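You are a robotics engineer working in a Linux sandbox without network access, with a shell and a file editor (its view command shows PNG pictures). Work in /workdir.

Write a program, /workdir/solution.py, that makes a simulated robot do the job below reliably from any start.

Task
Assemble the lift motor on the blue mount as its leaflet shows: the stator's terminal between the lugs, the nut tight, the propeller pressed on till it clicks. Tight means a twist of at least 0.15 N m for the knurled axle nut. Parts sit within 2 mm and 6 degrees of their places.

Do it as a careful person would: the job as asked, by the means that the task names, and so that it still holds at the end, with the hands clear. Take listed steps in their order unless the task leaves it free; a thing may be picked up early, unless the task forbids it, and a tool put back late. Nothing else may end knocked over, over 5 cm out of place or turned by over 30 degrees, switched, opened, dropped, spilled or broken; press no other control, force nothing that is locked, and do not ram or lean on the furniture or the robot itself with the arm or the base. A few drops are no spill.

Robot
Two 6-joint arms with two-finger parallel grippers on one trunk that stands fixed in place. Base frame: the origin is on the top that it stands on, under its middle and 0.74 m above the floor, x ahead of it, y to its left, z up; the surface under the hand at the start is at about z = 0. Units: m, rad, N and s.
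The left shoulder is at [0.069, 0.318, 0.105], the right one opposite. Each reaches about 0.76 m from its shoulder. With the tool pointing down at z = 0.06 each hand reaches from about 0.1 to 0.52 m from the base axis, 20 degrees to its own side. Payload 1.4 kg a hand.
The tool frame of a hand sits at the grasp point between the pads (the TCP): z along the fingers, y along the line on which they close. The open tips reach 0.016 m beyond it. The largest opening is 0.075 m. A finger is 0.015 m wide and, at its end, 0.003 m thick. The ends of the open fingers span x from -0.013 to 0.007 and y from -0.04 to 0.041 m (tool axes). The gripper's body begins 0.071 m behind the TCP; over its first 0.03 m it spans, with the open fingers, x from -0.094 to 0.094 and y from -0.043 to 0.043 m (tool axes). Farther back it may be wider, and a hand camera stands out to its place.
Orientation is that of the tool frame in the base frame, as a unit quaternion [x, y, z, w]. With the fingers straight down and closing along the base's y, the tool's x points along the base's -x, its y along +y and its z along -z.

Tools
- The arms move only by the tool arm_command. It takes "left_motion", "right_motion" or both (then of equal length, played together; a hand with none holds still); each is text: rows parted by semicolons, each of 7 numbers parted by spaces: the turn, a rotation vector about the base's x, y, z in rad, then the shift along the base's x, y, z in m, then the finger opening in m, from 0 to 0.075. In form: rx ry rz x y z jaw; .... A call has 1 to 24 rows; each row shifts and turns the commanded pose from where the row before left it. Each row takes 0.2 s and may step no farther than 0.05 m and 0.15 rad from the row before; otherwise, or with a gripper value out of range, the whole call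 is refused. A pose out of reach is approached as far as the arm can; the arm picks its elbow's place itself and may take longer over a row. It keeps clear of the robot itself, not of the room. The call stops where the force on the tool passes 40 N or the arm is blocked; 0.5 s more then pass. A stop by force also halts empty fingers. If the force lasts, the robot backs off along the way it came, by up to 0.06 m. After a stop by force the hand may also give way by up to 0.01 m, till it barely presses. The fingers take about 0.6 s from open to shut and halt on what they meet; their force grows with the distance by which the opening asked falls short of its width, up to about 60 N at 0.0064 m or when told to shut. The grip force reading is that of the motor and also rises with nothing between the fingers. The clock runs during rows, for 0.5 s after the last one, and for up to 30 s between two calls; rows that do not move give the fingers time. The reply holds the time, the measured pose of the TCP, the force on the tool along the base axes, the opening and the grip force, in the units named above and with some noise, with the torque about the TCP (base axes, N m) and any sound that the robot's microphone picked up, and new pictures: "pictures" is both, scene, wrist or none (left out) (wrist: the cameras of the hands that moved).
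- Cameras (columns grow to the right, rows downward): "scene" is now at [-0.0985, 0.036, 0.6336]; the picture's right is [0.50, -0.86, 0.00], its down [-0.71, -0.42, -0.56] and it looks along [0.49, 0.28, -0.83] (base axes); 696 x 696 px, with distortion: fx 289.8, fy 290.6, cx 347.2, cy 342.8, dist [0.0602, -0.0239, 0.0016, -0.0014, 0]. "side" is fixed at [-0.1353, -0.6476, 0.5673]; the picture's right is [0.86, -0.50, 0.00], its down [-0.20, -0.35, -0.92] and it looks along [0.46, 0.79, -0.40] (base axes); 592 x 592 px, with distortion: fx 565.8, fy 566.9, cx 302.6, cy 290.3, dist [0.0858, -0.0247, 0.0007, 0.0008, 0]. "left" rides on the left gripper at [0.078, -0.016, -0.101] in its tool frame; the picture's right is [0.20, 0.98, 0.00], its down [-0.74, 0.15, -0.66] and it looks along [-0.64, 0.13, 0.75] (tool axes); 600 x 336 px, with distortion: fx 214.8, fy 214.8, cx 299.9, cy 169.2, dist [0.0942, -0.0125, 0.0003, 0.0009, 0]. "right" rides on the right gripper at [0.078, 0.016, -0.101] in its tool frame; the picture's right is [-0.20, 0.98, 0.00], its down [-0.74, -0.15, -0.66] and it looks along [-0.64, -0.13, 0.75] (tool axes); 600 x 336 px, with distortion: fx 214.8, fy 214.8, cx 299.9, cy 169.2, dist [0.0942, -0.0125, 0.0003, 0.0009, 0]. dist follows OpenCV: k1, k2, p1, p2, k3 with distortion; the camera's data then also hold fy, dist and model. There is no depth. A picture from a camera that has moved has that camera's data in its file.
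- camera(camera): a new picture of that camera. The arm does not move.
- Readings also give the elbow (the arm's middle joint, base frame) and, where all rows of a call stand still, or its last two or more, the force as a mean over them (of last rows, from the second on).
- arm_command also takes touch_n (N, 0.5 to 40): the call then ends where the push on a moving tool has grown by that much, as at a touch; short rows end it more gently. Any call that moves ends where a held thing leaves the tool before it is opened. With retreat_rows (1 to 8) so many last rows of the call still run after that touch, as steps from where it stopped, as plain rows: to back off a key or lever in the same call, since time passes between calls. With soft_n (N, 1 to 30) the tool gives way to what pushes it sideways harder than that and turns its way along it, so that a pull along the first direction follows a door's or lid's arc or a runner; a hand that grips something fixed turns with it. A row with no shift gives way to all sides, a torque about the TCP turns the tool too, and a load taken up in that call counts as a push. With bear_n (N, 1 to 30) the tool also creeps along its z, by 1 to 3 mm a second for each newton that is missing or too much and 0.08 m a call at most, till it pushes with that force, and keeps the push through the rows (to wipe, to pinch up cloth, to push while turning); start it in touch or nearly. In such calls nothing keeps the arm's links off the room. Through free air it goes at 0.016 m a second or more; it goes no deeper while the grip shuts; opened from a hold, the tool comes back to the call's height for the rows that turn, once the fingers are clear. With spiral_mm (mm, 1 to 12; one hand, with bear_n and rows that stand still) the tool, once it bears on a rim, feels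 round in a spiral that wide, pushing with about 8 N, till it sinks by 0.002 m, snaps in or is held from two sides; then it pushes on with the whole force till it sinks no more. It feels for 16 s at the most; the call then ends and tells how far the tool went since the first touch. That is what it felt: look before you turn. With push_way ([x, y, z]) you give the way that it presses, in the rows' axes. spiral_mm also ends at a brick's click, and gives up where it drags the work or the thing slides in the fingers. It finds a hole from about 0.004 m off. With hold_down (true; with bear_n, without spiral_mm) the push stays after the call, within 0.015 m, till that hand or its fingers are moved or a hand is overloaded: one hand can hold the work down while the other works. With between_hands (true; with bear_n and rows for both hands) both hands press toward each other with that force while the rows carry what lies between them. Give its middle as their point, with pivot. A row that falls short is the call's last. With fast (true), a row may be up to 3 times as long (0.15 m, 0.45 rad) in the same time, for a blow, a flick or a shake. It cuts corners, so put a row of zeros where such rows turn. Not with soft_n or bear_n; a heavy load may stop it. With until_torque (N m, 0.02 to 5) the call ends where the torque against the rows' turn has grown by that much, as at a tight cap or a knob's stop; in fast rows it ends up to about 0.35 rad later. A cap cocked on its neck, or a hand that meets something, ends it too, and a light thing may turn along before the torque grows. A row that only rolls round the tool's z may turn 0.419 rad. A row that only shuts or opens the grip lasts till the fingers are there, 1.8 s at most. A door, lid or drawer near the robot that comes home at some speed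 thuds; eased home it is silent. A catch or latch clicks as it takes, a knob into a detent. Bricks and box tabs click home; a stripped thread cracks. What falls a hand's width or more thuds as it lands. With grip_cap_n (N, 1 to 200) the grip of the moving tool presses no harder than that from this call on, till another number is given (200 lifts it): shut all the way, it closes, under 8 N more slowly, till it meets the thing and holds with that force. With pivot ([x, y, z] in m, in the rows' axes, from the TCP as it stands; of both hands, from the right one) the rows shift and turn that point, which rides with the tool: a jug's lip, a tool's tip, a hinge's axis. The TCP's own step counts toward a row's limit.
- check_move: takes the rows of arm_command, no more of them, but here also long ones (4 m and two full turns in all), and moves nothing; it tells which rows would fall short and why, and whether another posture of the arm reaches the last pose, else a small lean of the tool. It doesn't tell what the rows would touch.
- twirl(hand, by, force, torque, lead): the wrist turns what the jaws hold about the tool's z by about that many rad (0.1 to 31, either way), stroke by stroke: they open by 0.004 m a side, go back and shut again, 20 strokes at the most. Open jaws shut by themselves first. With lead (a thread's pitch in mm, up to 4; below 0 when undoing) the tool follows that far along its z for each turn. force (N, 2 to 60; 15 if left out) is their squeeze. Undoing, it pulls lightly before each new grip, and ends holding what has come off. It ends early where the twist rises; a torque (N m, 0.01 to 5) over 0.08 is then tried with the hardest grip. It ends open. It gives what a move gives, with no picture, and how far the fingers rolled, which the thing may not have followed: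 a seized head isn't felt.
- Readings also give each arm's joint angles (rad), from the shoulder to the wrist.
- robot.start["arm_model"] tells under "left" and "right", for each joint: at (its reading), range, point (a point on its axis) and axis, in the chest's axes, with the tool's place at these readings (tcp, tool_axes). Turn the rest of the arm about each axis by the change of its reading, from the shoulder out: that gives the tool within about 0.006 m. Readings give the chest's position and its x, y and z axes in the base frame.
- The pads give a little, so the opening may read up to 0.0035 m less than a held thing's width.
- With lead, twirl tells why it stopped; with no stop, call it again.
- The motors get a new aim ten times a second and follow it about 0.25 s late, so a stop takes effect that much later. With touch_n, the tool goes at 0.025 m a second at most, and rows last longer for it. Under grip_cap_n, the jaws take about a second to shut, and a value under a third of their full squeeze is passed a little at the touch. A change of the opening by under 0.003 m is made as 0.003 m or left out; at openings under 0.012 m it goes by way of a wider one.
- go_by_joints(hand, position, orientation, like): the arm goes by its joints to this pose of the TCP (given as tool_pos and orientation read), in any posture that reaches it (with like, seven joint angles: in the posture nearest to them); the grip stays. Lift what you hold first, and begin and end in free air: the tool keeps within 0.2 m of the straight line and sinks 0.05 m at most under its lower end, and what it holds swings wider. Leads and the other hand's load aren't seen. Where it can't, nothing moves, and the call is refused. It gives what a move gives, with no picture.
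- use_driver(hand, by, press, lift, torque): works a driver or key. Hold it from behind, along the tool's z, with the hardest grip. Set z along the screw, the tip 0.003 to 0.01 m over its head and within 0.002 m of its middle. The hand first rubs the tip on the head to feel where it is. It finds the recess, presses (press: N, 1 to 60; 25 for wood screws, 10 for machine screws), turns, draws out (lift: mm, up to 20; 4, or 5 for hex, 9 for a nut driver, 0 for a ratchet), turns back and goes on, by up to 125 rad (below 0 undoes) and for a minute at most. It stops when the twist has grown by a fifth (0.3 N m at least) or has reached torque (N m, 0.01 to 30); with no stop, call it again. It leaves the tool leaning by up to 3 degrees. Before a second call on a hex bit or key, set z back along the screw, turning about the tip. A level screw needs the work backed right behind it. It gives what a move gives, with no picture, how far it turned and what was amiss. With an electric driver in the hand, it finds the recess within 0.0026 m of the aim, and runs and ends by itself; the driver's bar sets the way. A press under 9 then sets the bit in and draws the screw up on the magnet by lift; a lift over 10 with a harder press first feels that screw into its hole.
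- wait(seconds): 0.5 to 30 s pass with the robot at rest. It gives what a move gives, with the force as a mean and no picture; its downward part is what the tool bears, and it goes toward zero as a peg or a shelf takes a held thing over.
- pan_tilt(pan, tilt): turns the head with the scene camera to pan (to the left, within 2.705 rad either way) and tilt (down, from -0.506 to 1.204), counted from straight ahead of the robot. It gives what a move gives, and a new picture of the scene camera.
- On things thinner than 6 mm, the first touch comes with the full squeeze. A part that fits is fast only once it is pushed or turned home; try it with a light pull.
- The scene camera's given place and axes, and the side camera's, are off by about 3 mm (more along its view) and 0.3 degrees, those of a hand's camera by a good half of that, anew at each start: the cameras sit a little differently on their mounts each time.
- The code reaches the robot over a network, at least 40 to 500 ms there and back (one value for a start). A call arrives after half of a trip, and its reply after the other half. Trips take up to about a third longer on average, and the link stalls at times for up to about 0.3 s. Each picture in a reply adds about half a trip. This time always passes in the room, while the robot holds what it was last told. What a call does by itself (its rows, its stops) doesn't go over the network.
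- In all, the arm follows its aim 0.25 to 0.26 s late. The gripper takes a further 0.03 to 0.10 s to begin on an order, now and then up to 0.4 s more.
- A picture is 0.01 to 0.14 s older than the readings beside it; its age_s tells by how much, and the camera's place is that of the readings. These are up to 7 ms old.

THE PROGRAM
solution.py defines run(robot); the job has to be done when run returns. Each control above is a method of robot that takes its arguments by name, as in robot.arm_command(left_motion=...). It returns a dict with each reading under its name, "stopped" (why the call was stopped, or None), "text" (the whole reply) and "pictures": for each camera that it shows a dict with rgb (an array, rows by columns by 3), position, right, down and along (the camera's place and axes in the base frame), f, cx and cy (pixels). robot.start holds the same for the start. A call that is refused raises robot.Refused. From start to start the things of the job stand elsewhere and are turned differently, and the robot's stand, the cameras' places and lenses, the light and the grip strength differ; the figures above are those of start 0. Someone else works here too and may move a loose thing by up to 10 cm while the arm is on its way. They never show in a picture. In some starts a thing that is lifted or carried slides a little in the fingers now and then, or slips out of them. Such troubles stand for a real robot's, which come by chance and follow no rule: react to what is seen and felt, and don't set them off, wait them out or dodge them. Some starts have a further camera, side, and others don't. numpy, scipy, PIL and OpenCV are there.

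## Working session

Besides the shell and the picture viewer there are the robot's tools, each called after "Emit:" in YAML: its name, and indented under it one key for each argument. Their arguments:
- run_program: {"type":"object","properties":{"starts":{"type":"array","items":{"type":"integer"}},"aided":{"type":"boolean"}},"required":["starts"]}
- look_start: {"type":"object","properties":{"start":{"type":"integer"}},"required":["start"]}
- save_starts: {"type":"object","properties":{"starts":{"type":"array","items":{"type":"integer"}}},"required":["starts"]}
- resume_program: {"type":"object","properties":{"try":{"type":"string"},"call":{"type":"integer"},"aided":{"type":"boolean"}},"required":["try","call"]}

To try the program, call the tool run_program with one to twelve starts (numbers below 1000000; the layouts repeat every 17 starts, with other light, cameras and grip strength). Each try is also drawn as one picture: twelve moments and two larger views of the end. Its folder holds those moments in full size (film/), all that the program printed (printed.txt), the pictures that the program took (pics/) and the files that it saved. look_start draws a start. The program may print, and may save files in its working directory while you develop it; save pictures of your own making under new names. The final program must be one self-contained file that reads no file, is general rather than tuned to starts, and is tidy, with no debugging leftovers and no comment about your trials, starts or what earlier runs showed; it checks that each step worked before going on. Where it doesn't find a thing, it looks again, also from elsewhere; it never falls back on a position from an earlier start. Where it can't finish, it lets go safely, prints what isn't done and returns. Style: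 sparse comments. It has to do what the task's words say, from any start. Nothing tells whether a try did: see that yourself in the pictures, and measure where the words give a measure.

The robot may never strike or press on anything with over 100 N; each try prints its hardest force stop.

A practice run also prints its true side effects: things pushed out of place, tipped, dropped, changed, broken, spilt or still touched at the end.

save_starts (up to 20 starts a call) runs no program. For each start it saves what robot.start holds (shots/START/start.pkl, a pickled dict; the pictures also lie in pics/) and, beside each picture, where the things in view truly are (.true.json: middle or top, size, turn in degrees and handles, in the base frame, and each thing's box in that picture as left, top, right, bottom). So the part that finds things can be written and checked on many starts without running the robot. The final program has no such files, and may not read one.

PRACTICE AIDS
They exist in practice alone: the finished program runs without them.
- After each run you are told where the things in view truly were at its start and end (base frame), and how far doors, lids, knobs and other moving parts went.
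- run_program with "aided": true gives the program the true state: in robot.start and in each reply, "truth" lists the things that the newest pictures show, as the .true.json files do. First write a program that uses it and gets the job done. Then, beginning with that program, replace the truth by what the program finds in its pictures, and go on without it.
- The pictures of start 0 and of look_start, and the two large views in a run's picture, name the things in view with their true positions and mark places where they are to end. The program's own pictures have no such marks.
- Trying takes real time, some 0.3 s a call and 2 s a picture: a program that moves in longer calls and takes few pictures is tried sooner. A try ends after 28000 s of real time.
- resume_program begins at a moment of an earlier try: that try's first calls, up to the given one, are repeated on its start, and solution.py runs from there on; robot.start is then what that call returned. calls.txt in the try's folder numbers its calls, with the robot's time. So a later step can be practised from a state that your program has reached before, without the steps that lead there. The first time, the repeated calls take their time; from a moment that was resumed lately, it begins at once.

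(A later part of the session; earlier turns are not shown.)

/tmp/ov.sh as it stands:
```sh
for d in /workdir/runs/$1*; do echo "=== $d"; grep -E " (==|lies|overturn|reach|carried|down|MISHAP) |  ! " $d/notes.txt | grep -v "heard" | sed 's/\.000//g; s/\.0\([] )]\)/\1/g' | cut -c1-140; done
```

```bash
cd /workdir; ls dev; wc -l dev/p*.py; sh /tmp/ov.sh 026 | head -120
```

```text
ba.py
base0.py
base1.py
collect.py
dbg.py
e1.py
e10.py
e11.py
e12.py
e13.py
e14.py
e2.py
e3.py
e4.py
e5.py
e6.py
e7.py
e8.py
e9.py
ed.py
final.sh
kin.py
lib.py
lies.py
mk.sh
mont.py
p1_core.py
p2_arm.py
p3_vis.py
p4_cal.py
p5_part.py
p6_spot.py
p6b_fall.py
p7_plan.py
p8_job.py
plot.py
rv.py
start8_0.pkl
summ.py
vis0.py
x6.py
  177 dev/p1_core.py
  222 dev/p2_arm.py
  150 dev/p3_vis.py
   29 dev/p4_cal.py
  158 dev/p5_part.py
  103 dev/p6_spot.py
  108 dev/p6b_fall.py
  166 dev/p7_plan.py
  708 dev/p8_job.py
   13 dev/plot.py
 1834 total
=== /workdir/runs/026_start53
10 == propeller 0
32 == propeller 0
40 lies 0.738 [356 462 20] 101.661 -104.832 T(358 468 z-23-60 t107 y-131)
41 overturn left 8.139 [354 454.5 24.3] 0.830 0.330 [232.1 570.2 29.4] 1.290 -0.660
45 reach [0.1 -0.7 -0.8] T(359 470 z-19-57 t100 y-142) [356 462 20]
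52 carried 0.036 T(225 584 z-4-85 t48 y143)
53 down [3 -8 16.8] [-2.5 1.8 11.1]
63 lies 0.765 [207.4 592.9 24] 0 0 T(209 599 z0-40 t0 y138)
69 lies 0.757 [207.4 592.9 24] 0 0 T(209 599 z0-40 t0 y138)
85 == propeller 0
93 lies 0.293 [536 463.9 26] 82.573 32.509 T(210 598 z0-40 t0 y139)
99 lies 0.774 [208.7 591.3 24] 0 0 T(210 598 z0-40 t0 y139)
105 lies 0.757 [209.4 591.3 24] 0 0 T(210 598 z0-40 t0 y139)
126 == nut 0
149 == nut 0
158 lies 0.614 [366 22 14] 23.029 151.824 T(366 23 z0-19 t180 y-111)
159 overturn left 1.606 [363 23.6 22.4] 0.250 0.220 [322.3 497.8 19.6] -1.300 -0.220
163 reach [-1.4 1.2 1.2] T(366 23 z0-19 t180 y-111) [366 22 14]
170 carried 0.024 T(326 503 z24-53 t156 y-116)
171 down [0.9 0.2 7.6] [2.7 -1.7 11.6]
181 lies 0.674 [322.8 498.4 12] 15.895 -145.511 T(325 502 z0-19 t180 y-116)
192 MISHAP it isn't where it was
192 == nut 1
202 lies 0.294 [204 590 30] 144.615 83.891 T(325 502 z0-19 t180 y-116)
208 lies 0.644 [324.1 496.7 12] 16.655 -153.435 T(325 502 z0-19 t180 y-116)
209 overturn left 2.111 [323.1 496.2 20.9] -0.180 -0.110 [383.8 445.6 19.4] 1.300 -0.440
213 reach [-0.9 -0.6 2.6] T(325 502 z0-19 t180 y-116) [324.1 496.7 12]
   ! 217 arm_command ['stopped in row 4 (left hand): the held thing left the tool; the commanded pose is now the measured one']
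220 carried 0 T(363 629 z0-19 t0 y160)
220 MISHAP it slipped out of the fingers
220 == nut 2
231 lies 0.282 [206 590 30] 134.347 80.245 T(363 629 z0-19 t0 y160)
237 lies 0.223 [596.6 452.6 2] 109.881 -136.393 T(363 629 z0-19 t0 y160)
243 lies 0.108 [411 415.8 32] 90 85.103 T(363 629 z0-19 t0 y160)
249 lies 0.739 [362 623.3 14] 0 0 T(363 629 z0-19 t0 y160)
271 == nut 0
279 lies 0.246 [209.3 603.9 26] 90 80 T(373 647 z0-19 t0 y148)
285 lies 0.231 [204.9 612.7 18] 82.636 -85.020 T(373 647 z0-19 t0 y148)
291 lies 0.744 [371.5 641.5 16] 0 0 T(373 647 z0-19 t0 y148)
312 == bell 0
331 == bell 0
341 lies 0.840 [104 6 16] 0 0 T(108 5 z0-28 t0 y-130)
359 == bell 0
369 lies 0.840 [98 -22 18] 0 0 T(102 -25 z0-28 t0 y164)
=== /workdir/runs/026_start54
19 == propeller 0
40 == propeller 0
48 lies 0.643 [287.4 34.6 14] 104.854 167.620 T(289 33 z-12-50 t107 y156)
49 overturn left 4.201 [278.3 36.6 16.8] 0.660 0.660 [348.4 336.9 29.4] 1.290 -0.660
53 reach [-0.2 1.8 0.8] T(289 34 z-11-49 t107 y155) [287.4 34.6 14]
   ! 59 arm_command ['stopped in row 7 (left hand): the held thing left the tool; the commanded pose is now the measured one']
60 carried 0 T(355 306 z-3-37 t180 y-80)
60 MISHAP it slipped out of the fingers
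60 == propeller 1
71 lies 0.777 [353.4 305.4 10] 180 0 T(355 306 z-3-38 t180 y-80)
72 overturn left 13.510 [352.5 310.6 32.1] -1.430 0.880 [263.2 171.2 24.4] -1.290 -0.660
76 reach [-1.1 0.4 1.1] T(361 297 z-32-69 t132 y-96) [353.4 305.4 10]
83 carried 0.036 T(268 184 z-14-74 t142 y-119)
84 down [3.5 11.4 18.3] [-1 -2.4 9.3]
94 lies 0.722 [271.2 195.2 16] 36.023 -130.127 T(273 200 z-32-69 t132 y-126)
100 lies 0.698 [273.2 201.2 8] 90 100 T(273 200 z-32-69 t132 y-126)
101 overturn left 6.084 [271.6 210.6 12.1] -1 0.660 [205.6 86.4 29.4] -1.590 -0.660
104 reach [1.2 1.5 0.5] T(265 185 z-9-47 t90 y-31) [273.2 201.2 8]
106 MISHAP the fingers didn't close on it
106 == propeller 2
117 lies 0.789 [274.6 180 14] 90 52.552 T(277 178 z-9-47 t90 y-35)
118 overturn left 8.925 [279.4 186.3 19.4] 1.390 -0.660 [403.1 282.4 28.1] -1.310 0.660
122 reach [-0.5 0.6 -0.9] T(277 178 z-9-47 t90 y-35) [274.6 180 14]
124 MISHAP the fingers didn't close on it
124 == propeller 3
135 lies 0.715 [272.7 178.6 12] 90 52.552 T(274 177 z-9-47 t90 y-38)
136 overturn left 5.104 [277.5 184.8 17.4] 1.400 -0.660 [273.9 351.9 28.1] -1.320 0.660
140 reach [-0.6 1.4 0] T(274 177 z-9-47 t90 y-38) [272.7 178.6 12]
142 MISHAP the fingers didn't close on it
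145 == nut 0
191 == nut 0
199 lies 0.522 [482 -170 16] 90 -132.552 T(483 -169 z3-37 t90 y133)
200 overturn right 1.941 [476.7 -175.8 19.6] 0.540 0.770 [230 0.1 18.9] 1.290 -0.660
203 reach [-0.2 -2.4 2] T(483 -169 z3-37 t90 y133) [482 -170 16]
210 carried 0.023 T(235 -1 z24-47 t8 y156)
211 down [1.1 -3.6 6.8] [-1.8 -0.7 6.1]
223 lies 0.788 [232.7 0.1 8] 0 0 T(235 -2 z0-19 t0 y157)
243 == nut 0
252 lies 0.441 [176.1 -50.7 6] 90 12.552 T(175 -46 z-5-29 t90 y111)
253 overturn right 6.434 [181.3 -49.6 11.6] -0.900 -0.550 [403.6 -242.4 17.6] 1.310 0.660
256 reach [-0.6 -3.2 8.3] T(175 -46 z-5-29 t90 y111) [176.1 -50.7 6]
263 carried 0.023 T(406 -241 z25-55 t21 y155)
264 down [-2.9 -0.1 3.4] [-2.3 -0.7 7.4]
274 lies 0.760 [402.7 -247 2] 0 0 T(405 -244 z0-19 t0 y154)
299 == bell 0
316 == bell 0
324 lies 0.837 [242.7 -115.3 8] 0 0 T(243 -112 z0-28 t0 y161)
344 == bell 0
352 lies 0.837 [238 -69.3 10] 0 0 T(239 -66 z0-28 t0 y163)
```

```bash
cd /workdir/dev; cat p1_core.py p2_arm.py
```

```text
"""Assemble the lift motor: bearing, spacer, bearing, stator, bell, nut, propeller."""
import functools
from contextlib import suppress

import cv2
import numpy as np
from scipy.ndimage import map_coordinates, uniform_filter1d
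from scipy.optimize import least_squares
from scipy.spatial.transform import Rotation

UP = np.array([0.0, 0.0, 1.0])
DOWN = np.diag([-1.0, 1.0, -1.0])
OPEN = 0.075
norm = np.linalg.norm
# A finger's corners in tool axes, with y counted outward from its pad.
FINGER = np.array([(x, y, z) for z, back, thick in ((0.0165, -0.004, 0.003), (-0.015, -0.022, 0.010),
                                                    (-0.052, -0.042, 0.027), (-0.075, -0.06, 0.027))
                   for x in (0.0075, back) for y in (0, thick)])
# The underside of the gripper's body, and the camera.
HAND = np.array([(x, y, -0.071) for x in np.linspace(-0.094, 0.02, 5) for y in (-0.043, 0, 0.043)]
                + [(x, y, z) for x, z in ((0.06, -0.09), (0.094, -0.085), (0.11, -0.105)) for y in (-0.035, 0, 0.035)])


class Mishap(Exception):
    """Something went wrong that is worth another try."""


class Trouble(Exception):
    """The job can't go on."""


def rot(vector):
    return cv2.Rodrigues(np.asarray(vector, float))[0]


def rotvec(matrix):
    return Rotation.from_matrix(matrix).as_rotvec()


def wrap(angle, period=2 * np.pi):
    return (angle + period / 2) % period - period / 2


def flat(angle):
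    return np.stack([np.cos(angle), np.sin(angle), 0 * angle], -1)


def bearing_of(vector):
    return np.arctan2(vector[1], vector[0])


def attitude(heading, pitch):
    """Tool axes: the camera faces `heading` and the fingers lean that way by `pitch`."""
    return rot(heading * UP) @ rot([0, -pitch, 0]) @ DOWN


def heading_of(R):
    return bearing_of(np.cross(R[:, 1], UP))


def tilted(axis):
    """The least turn that takes the vertical to this axis."""
    return rot(np.cross(UP, axis) / np.sinc(np.arccos(min(axis[2], 1.0)) / np.pi))


def fingers(gap):
    return [(FINGER + [0, gap / 2, 0]) * [1, side, 1] for side in (1, -1)]


def hand_points(gap):
    return np.concatenate([HAND] + [np.linspace(finger[:-4], finger[4:], 4).reshape(-1, 3) for finger in fingers(gap)])


def sample(image, uv):
    if image.ndim == 3:
        return np.stack([sample(layer, uv) for layer in np.moveaxis(image, 2, 0)], -1)
    return map_coordinates(image, [uv[..., 1], uv[..., 0]], order=1, mode="nearest")


def blur(image, sigma):
    return cv2.GaussianBlur(image, (0, 0), sigma)


class Chain:
    """Kinematics of one arm."""

    def __init__(self, start, side):
        model = start["arm_model"][side]
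        self.used = [i for i, axis in enumerate(model["axis"]) if norm(axis) > 0.5]
        chest = np.array(start["chest position"])
        self.at = np.array(model["at"])[self.used]
        self.limits = np.array(model["range"])[self.used]
        self.points = np.array(model["point"])[self.used] + chest
        axes = np.array(model["axis"])[self.used]
        self.axes = axes / norm(axes, axis=1)[:, None]
        self.tcp = np.array(model["tcp"]) + chest
        self.tool = Rotation.from_matrix(np.array(model["tool_axes"]).T).as_matrix()

    def links(self, q):
        R, t, axes, points = np.eye(3), np.zeros(3), [], []
        for axis, point, angle in zip(self.axes, self.points, q - self.at):
            axes.append(R @ axis)
            points.append(R @ point + t)
            R = R @ rot(axis * angle)
            t = points[-1] - R @ point
        return R @ self.tcp + t, R @ self.tool, np.array(axes), np.array(points)

    def pose(self, q):
        return self.links(q)[:2]

    def jacobian(self, q, point=None):
        p, _, axes, points = self.links(q)
        return np.vstack([np.cross(axes, (p if point is None else point) - points).T, axes.T])

    def solve(self, p, R, q):
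        for _ in range(30):
            here, turned, axes, points = self.links(q)
            miss = np.r_[p - here, rotvec(R @ turned.T)]
            if np.abs(miss).max() < 3e-5:
                return q
            J = np.vstack([np.cross(axes, here - points).T, axes.T])
            step = np.linalg.solve(J.T @ J + 1e-5 * np.eye(6), J.T @ miss)
            q = q + step * min(1.0, 0.5 / np.abs(step).max())
        return None

    def loads(self, q):
        """Rough gravity torque on each joint, in N m."""
        p, _, axes, points = self.links(q)
        masses = [(2, 1.4, (points[1] + points[2]) / 2), (3, 1.0, (points[2] + 2 * points[3]) / 3),
                  (5, 0.9, (points[5] + p) / 2 + (points[5] - p) * 0.4)]
        torque = np.zeros(6)
        for n, mass, centre in masses:
            torque[:n] += (np.cross(centre - points[:n], -9.81 * mass * UP) * axes[:n]).sum(1)
        return torque


class View:
    """A picture and the camera that took it."""

    def __init__(self, picture):
        self.rgb = picture["rgb"]
        self.t = np.array(picture["position"], float)
        axes = np.array([picture["right"], picture["down"], picture["along"]]).T
        self.R = Rotation.from_matrix(axes).as_matrix()
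        self.K = np.array([[picture["f"], 0, picture["cx"]],
                           [0, picture.get("fy", picture["f"]), picture["cy"]], [0, 0, 1]])
        self.dist = np.array(picture.get("dist", np.zeros(5)), float)
        self.hidden = np.zeros(self.rgb.shape[:2], np.float32)
        self.cache = {}

    def project(self, points):
        local = (np.asarray(points) - self.t) @ self.R
        depth = np.maximum(local[..., 2], 1e-3)
        x, y = local[..., 0] / depth, local[..., 1] / depth
        r2 = np.minimum(x * x + y * y, 3.0)
        k1, k2, p1, p2, k3 = self.dist
        gain = 1 + r2 * (k1 + r2 * (k2 + r2 * k3))
        u = x * gain + 2 * p1 * x * y + p2 * (r2 + 2 * x * x)
        v = y * gain + p1 * (r2 + 2 * y * y) + 2 * p2 * x * y
        return np.stack([u * self.K[0, 0] + self.K[0, 2], v * self.K[1, 1] + self.K[1, 2]], -1)

    def rays(self, uv):
        plain = cv2.undistortPoints(np.array(uv, float).reshape(-1, 1, 2), self.K, self.dist).reshape(-1, 2)
        return np.c_[plain, np.ones(len(plain))] @ self.R.T

    def ground(self, uv, z):
        rays = self.rays(uv)
        return self.t + rays * ((z - self.t[2]) / np.minimum(rays[:, 2:], -1e-3))

    def shows(self, uv, margin=4):
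        height, width = self.rgb.shape[:2]
        return ((uv[..., 0] > margin) & (uv[..., 0] < width - 1 - margin) & (uv[..., 1] > margin)
                & (uv[..., 1] < height - 1 - margin) & (sample(self.hidden, uv) < 0.5))

    def hide(self, points):
        """Mark the outline of a convex body as hiding what lies behind it."""
        cv2.fillConvexPoly(self.hidden, cv2.convexHull(self.project(points).round().astype(np.int32)), 1.0)


class Arm:
    """One arm. Poses are true ones: the readings plus errors learnt from views of the mount."""
    # Six joint offsets, the sag of three joints under load, and a shift of the whole arm.
    ERROR_SPREAD = np.array([0.04] * 6 + [0.002, 0.003, 0.008] + [0.004, 0.004, 0.001])
    STIFFNESS = np.array([80, 80, 80, 10, 10, 10])
    # The offset of the commanded pose, each joint's bias, and the share by which its friction is off.
    DRIVE_SPREAD = np.repeat([0.002, 0.004, 0.003, 0.15], [3, 3, 6, 6])
    DRIVE_DRIFT = np.repeat([0.0002, 0, 0.0007, 0.003], [3, 3, 6, 6])
    SCATTER = np.array([0.004, 0.006, 0.007, 0.005, 0.004, 0.008])

    def __init__(self, robot, side):
        self.robot, self.side = robot, side
        self.chain = Chain(robot.start, side)
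        self.base = self.chain.points[0] * [1, 1, 0]
        self.read(robot.start)
        self.jaw = OPEN
        self.command = self.q
        self.bias, self.friction = np.zeros(6), np.ones(6)
        self.doubt = np.diag(self.DRIVE_SPREAD ** 2)
        self.errors = np.zeros(12)
        self.sightings = []
        self.lens_shift = np.zeros(3)
        self.middle = 0.0
        self.heard = ""
        view = View(robot.start["pictures"][side])
        self.lens_R = self.chain.tool.T @ view.R
        self.lens_t = self.chain.tool.T @ (view.t - self.reading("tool_pos"))
        self.lens_readings = [self.lens_t]

    def reading(self, name):
        return np.array(self.reply[f"{self.side}_{name}"])

    def read(self, reply):
        self.reply = reply
        self.q = self.reading("joint angles")[self.chain.used]

    @property
    def gap(self):
        return float(self.reading("finger_gap"))

    def bent(self, q):
        return q + self.errors[:6] + np.r_[0, self.errors[6:9], 0, 0] * self.chain.loads(q)

    def pose(self, q=None):
        p, R = self.chain.pose(self.bent(self.q if q is None else q))
        return p + self.errors[9:], R

    def eye(self, q=None):
        p, R = self.pose(q)
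        return p + R @ (self.lens_t + self.lens_shift), R @ self.lens_R

    def tool(self, view):
        """The tool's pose that goes with a view's."""
        R = view.R @ self.lens_R.T
        return view.t - R @ (self.lens_t + self.lens_shift), R

    def learn(self, view, point, weight):
        """Fit the errors to one more view. `weight` tells how well its pose is known, taken about `point`."""
        self.sightings.append((view.q, view.t, view.R, point, weight))

        def residuals(errors):
            self.errors, misses = errors, []
            for q, t, R, pivot, weight in self.sightings:
                eye, axes = self.eye(q)
                turn = axes @ R.T
                misses.append(weight @ np.r_[eye + turn @ (pivot - t) - pivot, rotvec(turn)])
            return np.concatenate(misses)

        self.errors = refine(residuals, self.errors, np.zeros(12), self.ERROR_SPREAD, 1.0, robust=False)[0]

    def outward(self, p):
        return bearing_of(p - self.base)

    def solve(self, p, R, seed=None):
        """Motor angles for a true pose, or None if it is out of reach."""
        if seed is None:
            seed = self.chain.at.copy()
            seed[0] += self.chain.axes[0, 2] * wrap(self.outward(p) - self.outward(self.chain.tcp))
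            seed[5] = self.chain.axes[5, 2] * wrap(heading_of(R) - self.outward(p))
        true = self.chain.solve(p - self.errors[9:], R, seed)
        if true is None:
            return None
        q = true - (self.bent(true) - true)
        return q if self.slack(q) > 0 else None

    def slack(self, q):
        low, high = self.chain.limits.T
        return min((q - low).min() - 0.05, (high - q).min() - 0.05, q[2] - 0.25)

    def lean(self, p, R, seed=None):
        """Like solve, but lets the fingers lean outward as far as it takes."""
        axis = np.cross(flat(self.outward(p)), UP)
        for angle in np.arange(0, 1.0, 0.04):
            q = self.solve(p, rot(axis * angle) @ R, seed)
            if q is not None:
                return q
        raise Mishap(f"the {self.side} arm can't reach {p.round(3)}")

    def band(self, q):
        """How far each joint trails its command through friction."""
        shoulder = 0.004 + 0.0025 * abs(self.chain.loads(q)[1])
        return self.friction * [0.005, shoulder, 0.017, 0.012, 0.0098, 0.012]

    def adapt(self, lead, moved):
        """Kalman filter on where the joints that moved have come to rest."""
        to_joints, trail = np.linalg.inv(self.chain.jacobian(self.q)), lead * self.band(self.q)
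        H = np.c_[to_joints, np.eye(6), np.diag(trail)][moved]
        gain = self.doubt @ H.T @ np.linalg.inv(H @ self.doubt @ H.T + np.diag(self.SCATTER[moved] ** 2))
        change = gain @ np.clip(self.command - self.q - self.bias - trail, -0.025, 0.025)[moved]
        self.doubt += np.diag(self.DRIVE_DRIFT ** 2) - gain @ H @ self.doubt
        self.command = self.command - to_joints @ change[:6]
        self.bias += change[6:12]
        self.friction *= 1 + change[12:]

    def send(self, commands, **options):
        rows = []
        p0, R0 = self.chain.pose(self.command)
        for command in commands:
            p1, R1 = self.chain.pose(command)
            turn, shift = rotvec(R1 @ R0.T), p1 - p0
            n = int(max(norm(turn) / 0.148, norm(shift) / 0.049)) + 1
            rows += [" ".join(f"{v:.6f}" for v in [*turn / n, *shift / n, self.jaw])] * n
            p0, R0 = p1, R1
        for i in range(0, len(rows), 24):
            self.read(self.robot.arm_command(**{self.side + "_motion": "; ".join(rows[i:i + 24])}, **options))
            self.heard += str(self.reply.get("heard", ""))
            if self.reply["stopped"] or "out of reach" in self.reply["text"]:
                self.command = self.q
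                self.doubt[:6] = self.doubt[:, :6] = 0
                self.doubt[:6, :6] = np.diag(self.DRIVE_SPREAD[:6] ** 2)
                return False
        self.command = commands[-1]
        return True

    def follow(self, path, rest=1, free=True, **options):
        """Run through motor angles, leading each joint by its friction."""
        start = last = self.q
        lead = np.clip((self.command - start - self.bias) / self.band(start), -1, 1)
        commands = []
        for q in path:
            lead = np.where(np.abs(q - last) > 4e-4, np.sign(q - last), lead * 0.5)
            commands.append(q + self.bias + lead * self.band(q))
            last = q
        done = self.send(commands + commands[-1:] * rest, **options)
        if done and free and rest and np.abs(last - self.q).max() < 0.05:
            self.adapt(lead, (np.abs(lead) == 1) & (lead * (self.q - start) > -0.002))
        return done

    def line(self, p, R, step, twist):
        """Motor angles along a path that curves round the arm's base."""
        p0, R0 = self.pose()
        a0, a1 = self.outward(p0), self.outward(p)
        r0, r1 = norm((p0 - self.base)[:2]), norm((p - self.base)[:2])
        rolls, tilts = [], []
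        for angle, axes in ((a0, R0), (a1, R)):
            heading = heading_of(axes)
            rolls.append(wrap(heading - angle))
            tilts.append(rotvec(rot(-heading * UP) @ axes @ DOWN))
        swing = wrap(a1 - a0)
        length = norm([swing * (r0 + r1) / 2, r1 - r0, p[2] - p0[2]])
        turn = abs(swing + rolls[1] - rolls[0]) + norm(tilts[1] - tilts[0])
        n = int(max(length / step, turn / twist)) + 1
        path, q = [], self.q
        for s in np.arange(1, n + 1) / n:
            angle = a0 + s * swing
            point = self.base + flat(angle) * (r0 + s * (r1 - r0)) + UP * (p0[2] + s * (p[2] - p0[2]))
            heading = angle + rolls[0] + s * (rolls[1] - rolls[0])
            q = self.lean(point, rot(heading * UP) @ rot(tilts[0] + s * (tilts[1] - tilts[0])) @ DOWN, q)
            path.append(q)
        return path

    def move(self, p, R, step=0.03, twist=0.13, **options):
        return self.follow(self.line(np.asarray(p, float), R, step, twist), **options)

    def levers(self, point):
        """How far a point of the tool moves for each joint's turn."""
        return self.chain.jacobian(self.bent(self.q), point - self.errors[9:])[:3]

    def shifted(self, point, shift, joints):
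        q = self.q.copy()
        q[joints] += np.linalg.solve(self.levers(point)[:len(joints), joints], shift[:len(joints)])
        return q

    def nudge(self, point, shift):
        """Shift a point of the tool a little, with few joints: the wrist's are the finest."""
        return self.follow([self.shifted(point, shift, [3, 4] if abs(shift[2]) < 0.002 else [1, 3, 4])], rest=2)

    def wiggle(self, rise):
        """Rise in small circles, so that what the hand holds comes loose from what it sits on."""
        turns, point = np.arange(1, 23) / 6, self.pose()[0]
        helix = flat(2 * np.pi * turns) * 0.002 + np.outer(turns / turns[-1], UP * rise)
        return self.follow([self.shifted(point, shift, [1, 3, 4]) for shift in helix], free=False)

    def press(self, point, force):
        """Push straight down at a point of the tool."""
        give = -self.levers(point)[2] / self.STIFFNESS
        return self.follow([self.q + give * f for f in np.linspace(max(force - 6, 1), force, 3)], rest=2, free=False)

    def relax(self):
        self.send([self.q + self.bias] * 2)

    def grip(self, opening):
        self.jaw = float(np.clip(opening, 0, OPEN))
        self.send([self.command] * 2)

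    def look(self):
        view = View(self.robot.camera(camera=self.side)["pictures"][self.side])
        p, R = self.chain.pose(self.q)
        self.lens_readings.append(R.T @ (view.t - p))
        R = view.R @ self.lens_R.T
        self.q = view.q = self.chain.solve(view.t - R @ np.median(self.lens_readings, axis=0), R, self.q)
        return self.mask(view)

    def mask(self, view):
        view.t, view.R = self.lens_t + self.lens_shift, self.lens_R
        palm = np.array([(x, y, z) for x in (0.01, -0.05) for y in (-0.045, 0.045) for z in (-0.06, -0.1)])
        for body in fingers(self.gap) + [palm]:
            view.hide(body)
        view.t, view.R = self.eye(view.q)
        return view
```

```bash
cd /workdir/dev; cat p7_plan.py
```

```text
class Step:
    """How a part is fitted. Heights are those of its foot above the bench.

    score, share, likeness: how well it has to match when sought, when seen close up, and after a fall.
    depth: how far below its top the fingertips go.
    entry: where it meets what guides it. release: where it is let go. seat: where it ends.
    """

    def __init__(self, shape, score, share, likeness, depth, entry, release, seat):
        self.shape, self.score, self.share, self.likeness = shape, score, share, likeness
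        self.depth, self.entry, self.release, self.seat = depth, entry, release, seat
        self.top = seat + shape.height
        self.opening = min(2 * shape.radius + 0.024, OPEN)

    def grasp(self, place, R):
        """The TCP for holding the part with the tool's axes R."""
        depth = self.depth
        if place.top[2] - self.shape.height < 0.013:
            depth = min(depth, self.shape.height - 0.0017)
        return place.top - place.axis * (depth - 0.004) - R @ [0.001, 0, 0.012]


STEPS = [
    Step(BEARING, 0.82, 0.55, 0.45, 0.008, Mount.TIP, 0.045, 0.035),
    Step(SPACER, 0.78, 0.55, 0.62, 0.008, Mount.TIP, 0.047, 0.042),
    Step(BEARING, 0.82, 0.55, 0.45, 0.008, Mount.TIP, 0.054, 0.052),
    Step(STATOR, 0.60, 0.40, 0.47, 0.013, 0.0365, 0.030, 0.030),
    Step(BELL, 0.82, 0.55, 0.60, 0.017, 0.058, 0.036, 0.0365),
    Step(NUT, 0.58, 0.35, 0.38, 0.009, Mount.TIP, 0.0668, 0.060),
    Step(PROPELLER, 0.72, 0.35, 0.58, 0.034, 0.079, 0.061, 0.059),
]
REVERSIBLE = (BEARING, SPACER, STATOR)
PITCHES = (0.03, 0.15, 0.25, 0.35, 0.47)
ROLLS = np.linspace(-1.8, 1.8, 19)


def footprint(shape, place):
    """A part as upright cylinders: x, y, radius, height."""
    cylinders = [[*place.top[:2], shape.radius, place.top[2] + 0.004]]
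    if shape is PROPELLER:
        for along in np.arange(-0.125, 0.13, 0.025):
            cylinders.append([*(place.top + place.way * along)[:2], 0.016, place.top[2] - 0.02])
    return cylinders


class Planner:
    """Chooses how the hand is turned, so that it reaches and stays clear of things."""

    def __init__(self, arm, mount, done, obstacles, chance):
        self.arm, self.mount, self.chance = arm, mount, chance
        self.obstacles = np.array([[*arm.base[:2], 0.06, 0.3], [0, 0, 0.045, 0.7]] + obstacles)
        x, y, _ = mount.centre
        self.motor = np.array([[x, y, 0.004, Mount.TIP], [x, y, Mount.FLANGE_R, 0.033],
                               [*(mount.centre - flat(mount.yaw) * 0.034)[:2], 0.012, 0.037]]
                              + [[*screw[:2], 0.005, screw[2]] for screw in mount.screws()]
                              + [[x, y, step.shape.radius, step.top] for step in done])

    def cost(self, p, R, gap, rise):
        roll = wrap(heading_of(R) - self.arm.outward(p))
        if abs(roll) > 1.9:
            return np.inf
        margin = flat(self.arm.outward(p)) * 0.006
        q = self.arm.solve(p + margin + UP * rise, R)
        if q is None or self.arm.solve(p - margin, R, q) is None:
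            return np.inf
        points = p + hand_points(gap) @ R.T
        if points[:len(HAND), 2].min() < 0.012:
            return np.inf
        on_motor = norm((p - self.mount.centre)[:2]) < 0.012
        cylinders = self.obstacles if on_motor else np.r_[self.obstacles, self.motor]
        beside = norm(points[:, None, :2] - cylinders[:, :2], axis=2) - cylinders[:, 2]
        room = np.maximum(beside, points[:, 2:] - cylinders[:, 3]).min(0)
        # The leaflet stands behind the work.
        overhang = max(points[:, 0].max() - max(p[0], self.mount.centre[0] + 0.07) - 0.05, 0)
        return 3 * (np.maximum(1 - room / 0.012, 0) ** 2).sum() + 20 * overhang + 0.3 * roll ** 2 + self.chance()

    def vantage(self, point, height, rolls):
        """A pose from which the camera looks down at a point."""
        options = []
        for pitch in PITCHES + (0.6,):
            for heading in self.arm.outward(point) + rolls:
                p, R = np.r_[point[:2], height] - flat(heading) * 0.03, attitude(heading, pitch)
                options.append((2 * pitch + self.cost(p, R, OPEN, 0), p, R))
        cost, p, R = min(options, key=lambda option: option[0])
        return (p, R) if cost < np.inf else None

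    def transfer(self, step, found):
        """The tool's axes for taking the part and its heading over the axle, or None."""
        seated = Place(self.mount.centre + UP * (step.entry + step.shape.height))

        @functools.cache
        def take(heading, pitch):
            R = tilted(found.axis) @ attitude(heading, pitch)
            return self.cost(step.grasp(found, R), R, step.opening, step.depth + 0.012)

        @functools.cache
        def put(heading, pitch):
            R = attitude(heading, pitch)
            return self.cost(step.grasp(seated, R), R, step.opening, 0.012)

        lugs = self.mount.yaw + np.pi
        if step.shape is STATOR:
            pairs = [(bearing_of(found.way) + turn, lugs + turn) for turn in np.arange(12) * np.pi / 6]
        elif step.shape is PROPELLER:
            pairs = [(bearing_of(found.way) + turn + one, lugs + turn + other)
                     for turn in (-0.5, 0.5) for one in (0, np.pi) for other in (0, np.pi)]
        else:
            pairs = [(self.arm.outward(found.top) + one, self.arm.outward(seated.top) + other)
                     for one in ROLLS for other in ROLLS]
        cost, pitch, first, second = min((4 * pitch + take(first, pitch) + put(second, pitch), pitch, first, second)
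                                         for pitch in PITCHES for first, second in pairs)
        note("plan", self.arm.side, cost, pitch, wrap(first - self.arm.outward(found.top)), wrap(second - self.arm.outward(seated.top)))
        return (tilted(found.axis) @ attitude(first, pitch), second) if cost < np.inf else None

    def free_spots(self, room):
        """Bare places near the mount, where the hand has play."""
        off = np.abs(norm(BENCH - self.arm.base[:2], axis=-1) - 0.29)
        x, y = np.moveaxis(BENCH - self.mount.centre[:2], 2, 0)
        usable = (off < 0.07) & (BENCH[..., 0] > 0.16) & (norm(BENCH, axis=-1) > 0.2) & (x < 0.09) & (abs(y) < 0.3)
        score, spots = (np.minimum(room, 0.08) + 0.01 - 0.1 * off) * usable, []
        for _ in range(6):
            spots.append(np.r_[BENCH.reshape(-1, 2)[score.argmax()], 0])
            score *= norm(BENCH - spots[-1][:2], axis=-1) > 0.04
        return spots

    def overturn(self, step, middle, axis, way, room):
        """Poses for taking a tipped part across its level diameter, and for setting it down more upright."""
        shape, outward, inverted = step.shape, self.arm.outward, axis[2] < -0.8
        headings = bearing_of(axis) + np.array([0, np.pi])
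        if inverted:
            headings = outward(middle) + ROLLS[::2] if way is None else bearing_of(way) + np.array([1.57, -1.57])

        def option(point, heading, pitch):
            R = attitude(heading, pitch)
            p = point - R @ [-0.001, 0, 0.006]
            return self.cost(p, R, step.opening, 0.025), pitch, p, R

        def crowding(points, margin):
            gaps = sample(room, (points[:, 1::-1] - BENCH[0, 0, ::-1]) / CELL)
            return np.maximum(1 - gaps / margin, 0).max()

        takes, puts, pitches = [], [], np.linspace(-0.88, 0.88, 17)
        for heading in headings[np.abs(wrap(headings - outward(middle))) < 1.7]:
            for pitch in pitches:
                lean = wrap(np.arctan2(-axis @ flat(heading), axis[2]) - pitch)
                # The spinner is held on that side of the blades from which the fingers come.
                along = {NUT: 0.003, PROPELLER: 0.005 if abs(lean) < 1.7 else -0.019}.get(shape, 0)
                cost, _, *pose = option(middle + axis * along, heading, pitch)
                takes.append((cost, lean, pose))
        height = shape.radius if inverted else max(shape.height / 2 + 0.004, 0.011)
        for spot in self.free_spots(room):
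            for heading in outward(spot) + np.array([-1.6, -1.3, 1.3, 1.6]):
                span = np.outer(np.linspace(-0.14, 0.14, 15), flat(heading + np.pi / 2)) * (shape is PROPELLER)
                crowd = 8 * crowding(spot[None], shape.radius + 0.035) + 5 * crowding(spot + span, 0.025)
                options = [option(spot + UP * height, heading, pitch) for pitch in pitches[::2]]
                # It may take a second turn, for which the hand has to lean both ways there.
                crowd += min(options[1][0] + options[-2][0], 10) * (0.5 if axis[2] < 0.5 else 0)
                puts += [(cost + crowd + crowding(p + HAND @ R.T, 0.02), pitch, (p, R)) for cost, pitch, p, R in options]
        period = np.pi if shape in REVERSIBLE else 2 * np.pi
        plans = [(first + second + 6 * max(abs(wrap(lean + pitch, period)), 0.1), take, put)
                 for first, lean, take in takes for second, pitch, put in puts]
        cost, take, put = min(plans, key=lambda plan: plan[0], default=(np.inf, None, None))
        note("overturn", self.arm.side, cost, *[(p, round(wrap(heading_of(R) - outward(p)), 2), round(np.arcsin(R[:, 2] @ flat(heading_of(R))), 2))[i] for p, R in ((take, put) if take else ()) for i in range(3)])
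        return (take, put) if cost < np.inf else None
```

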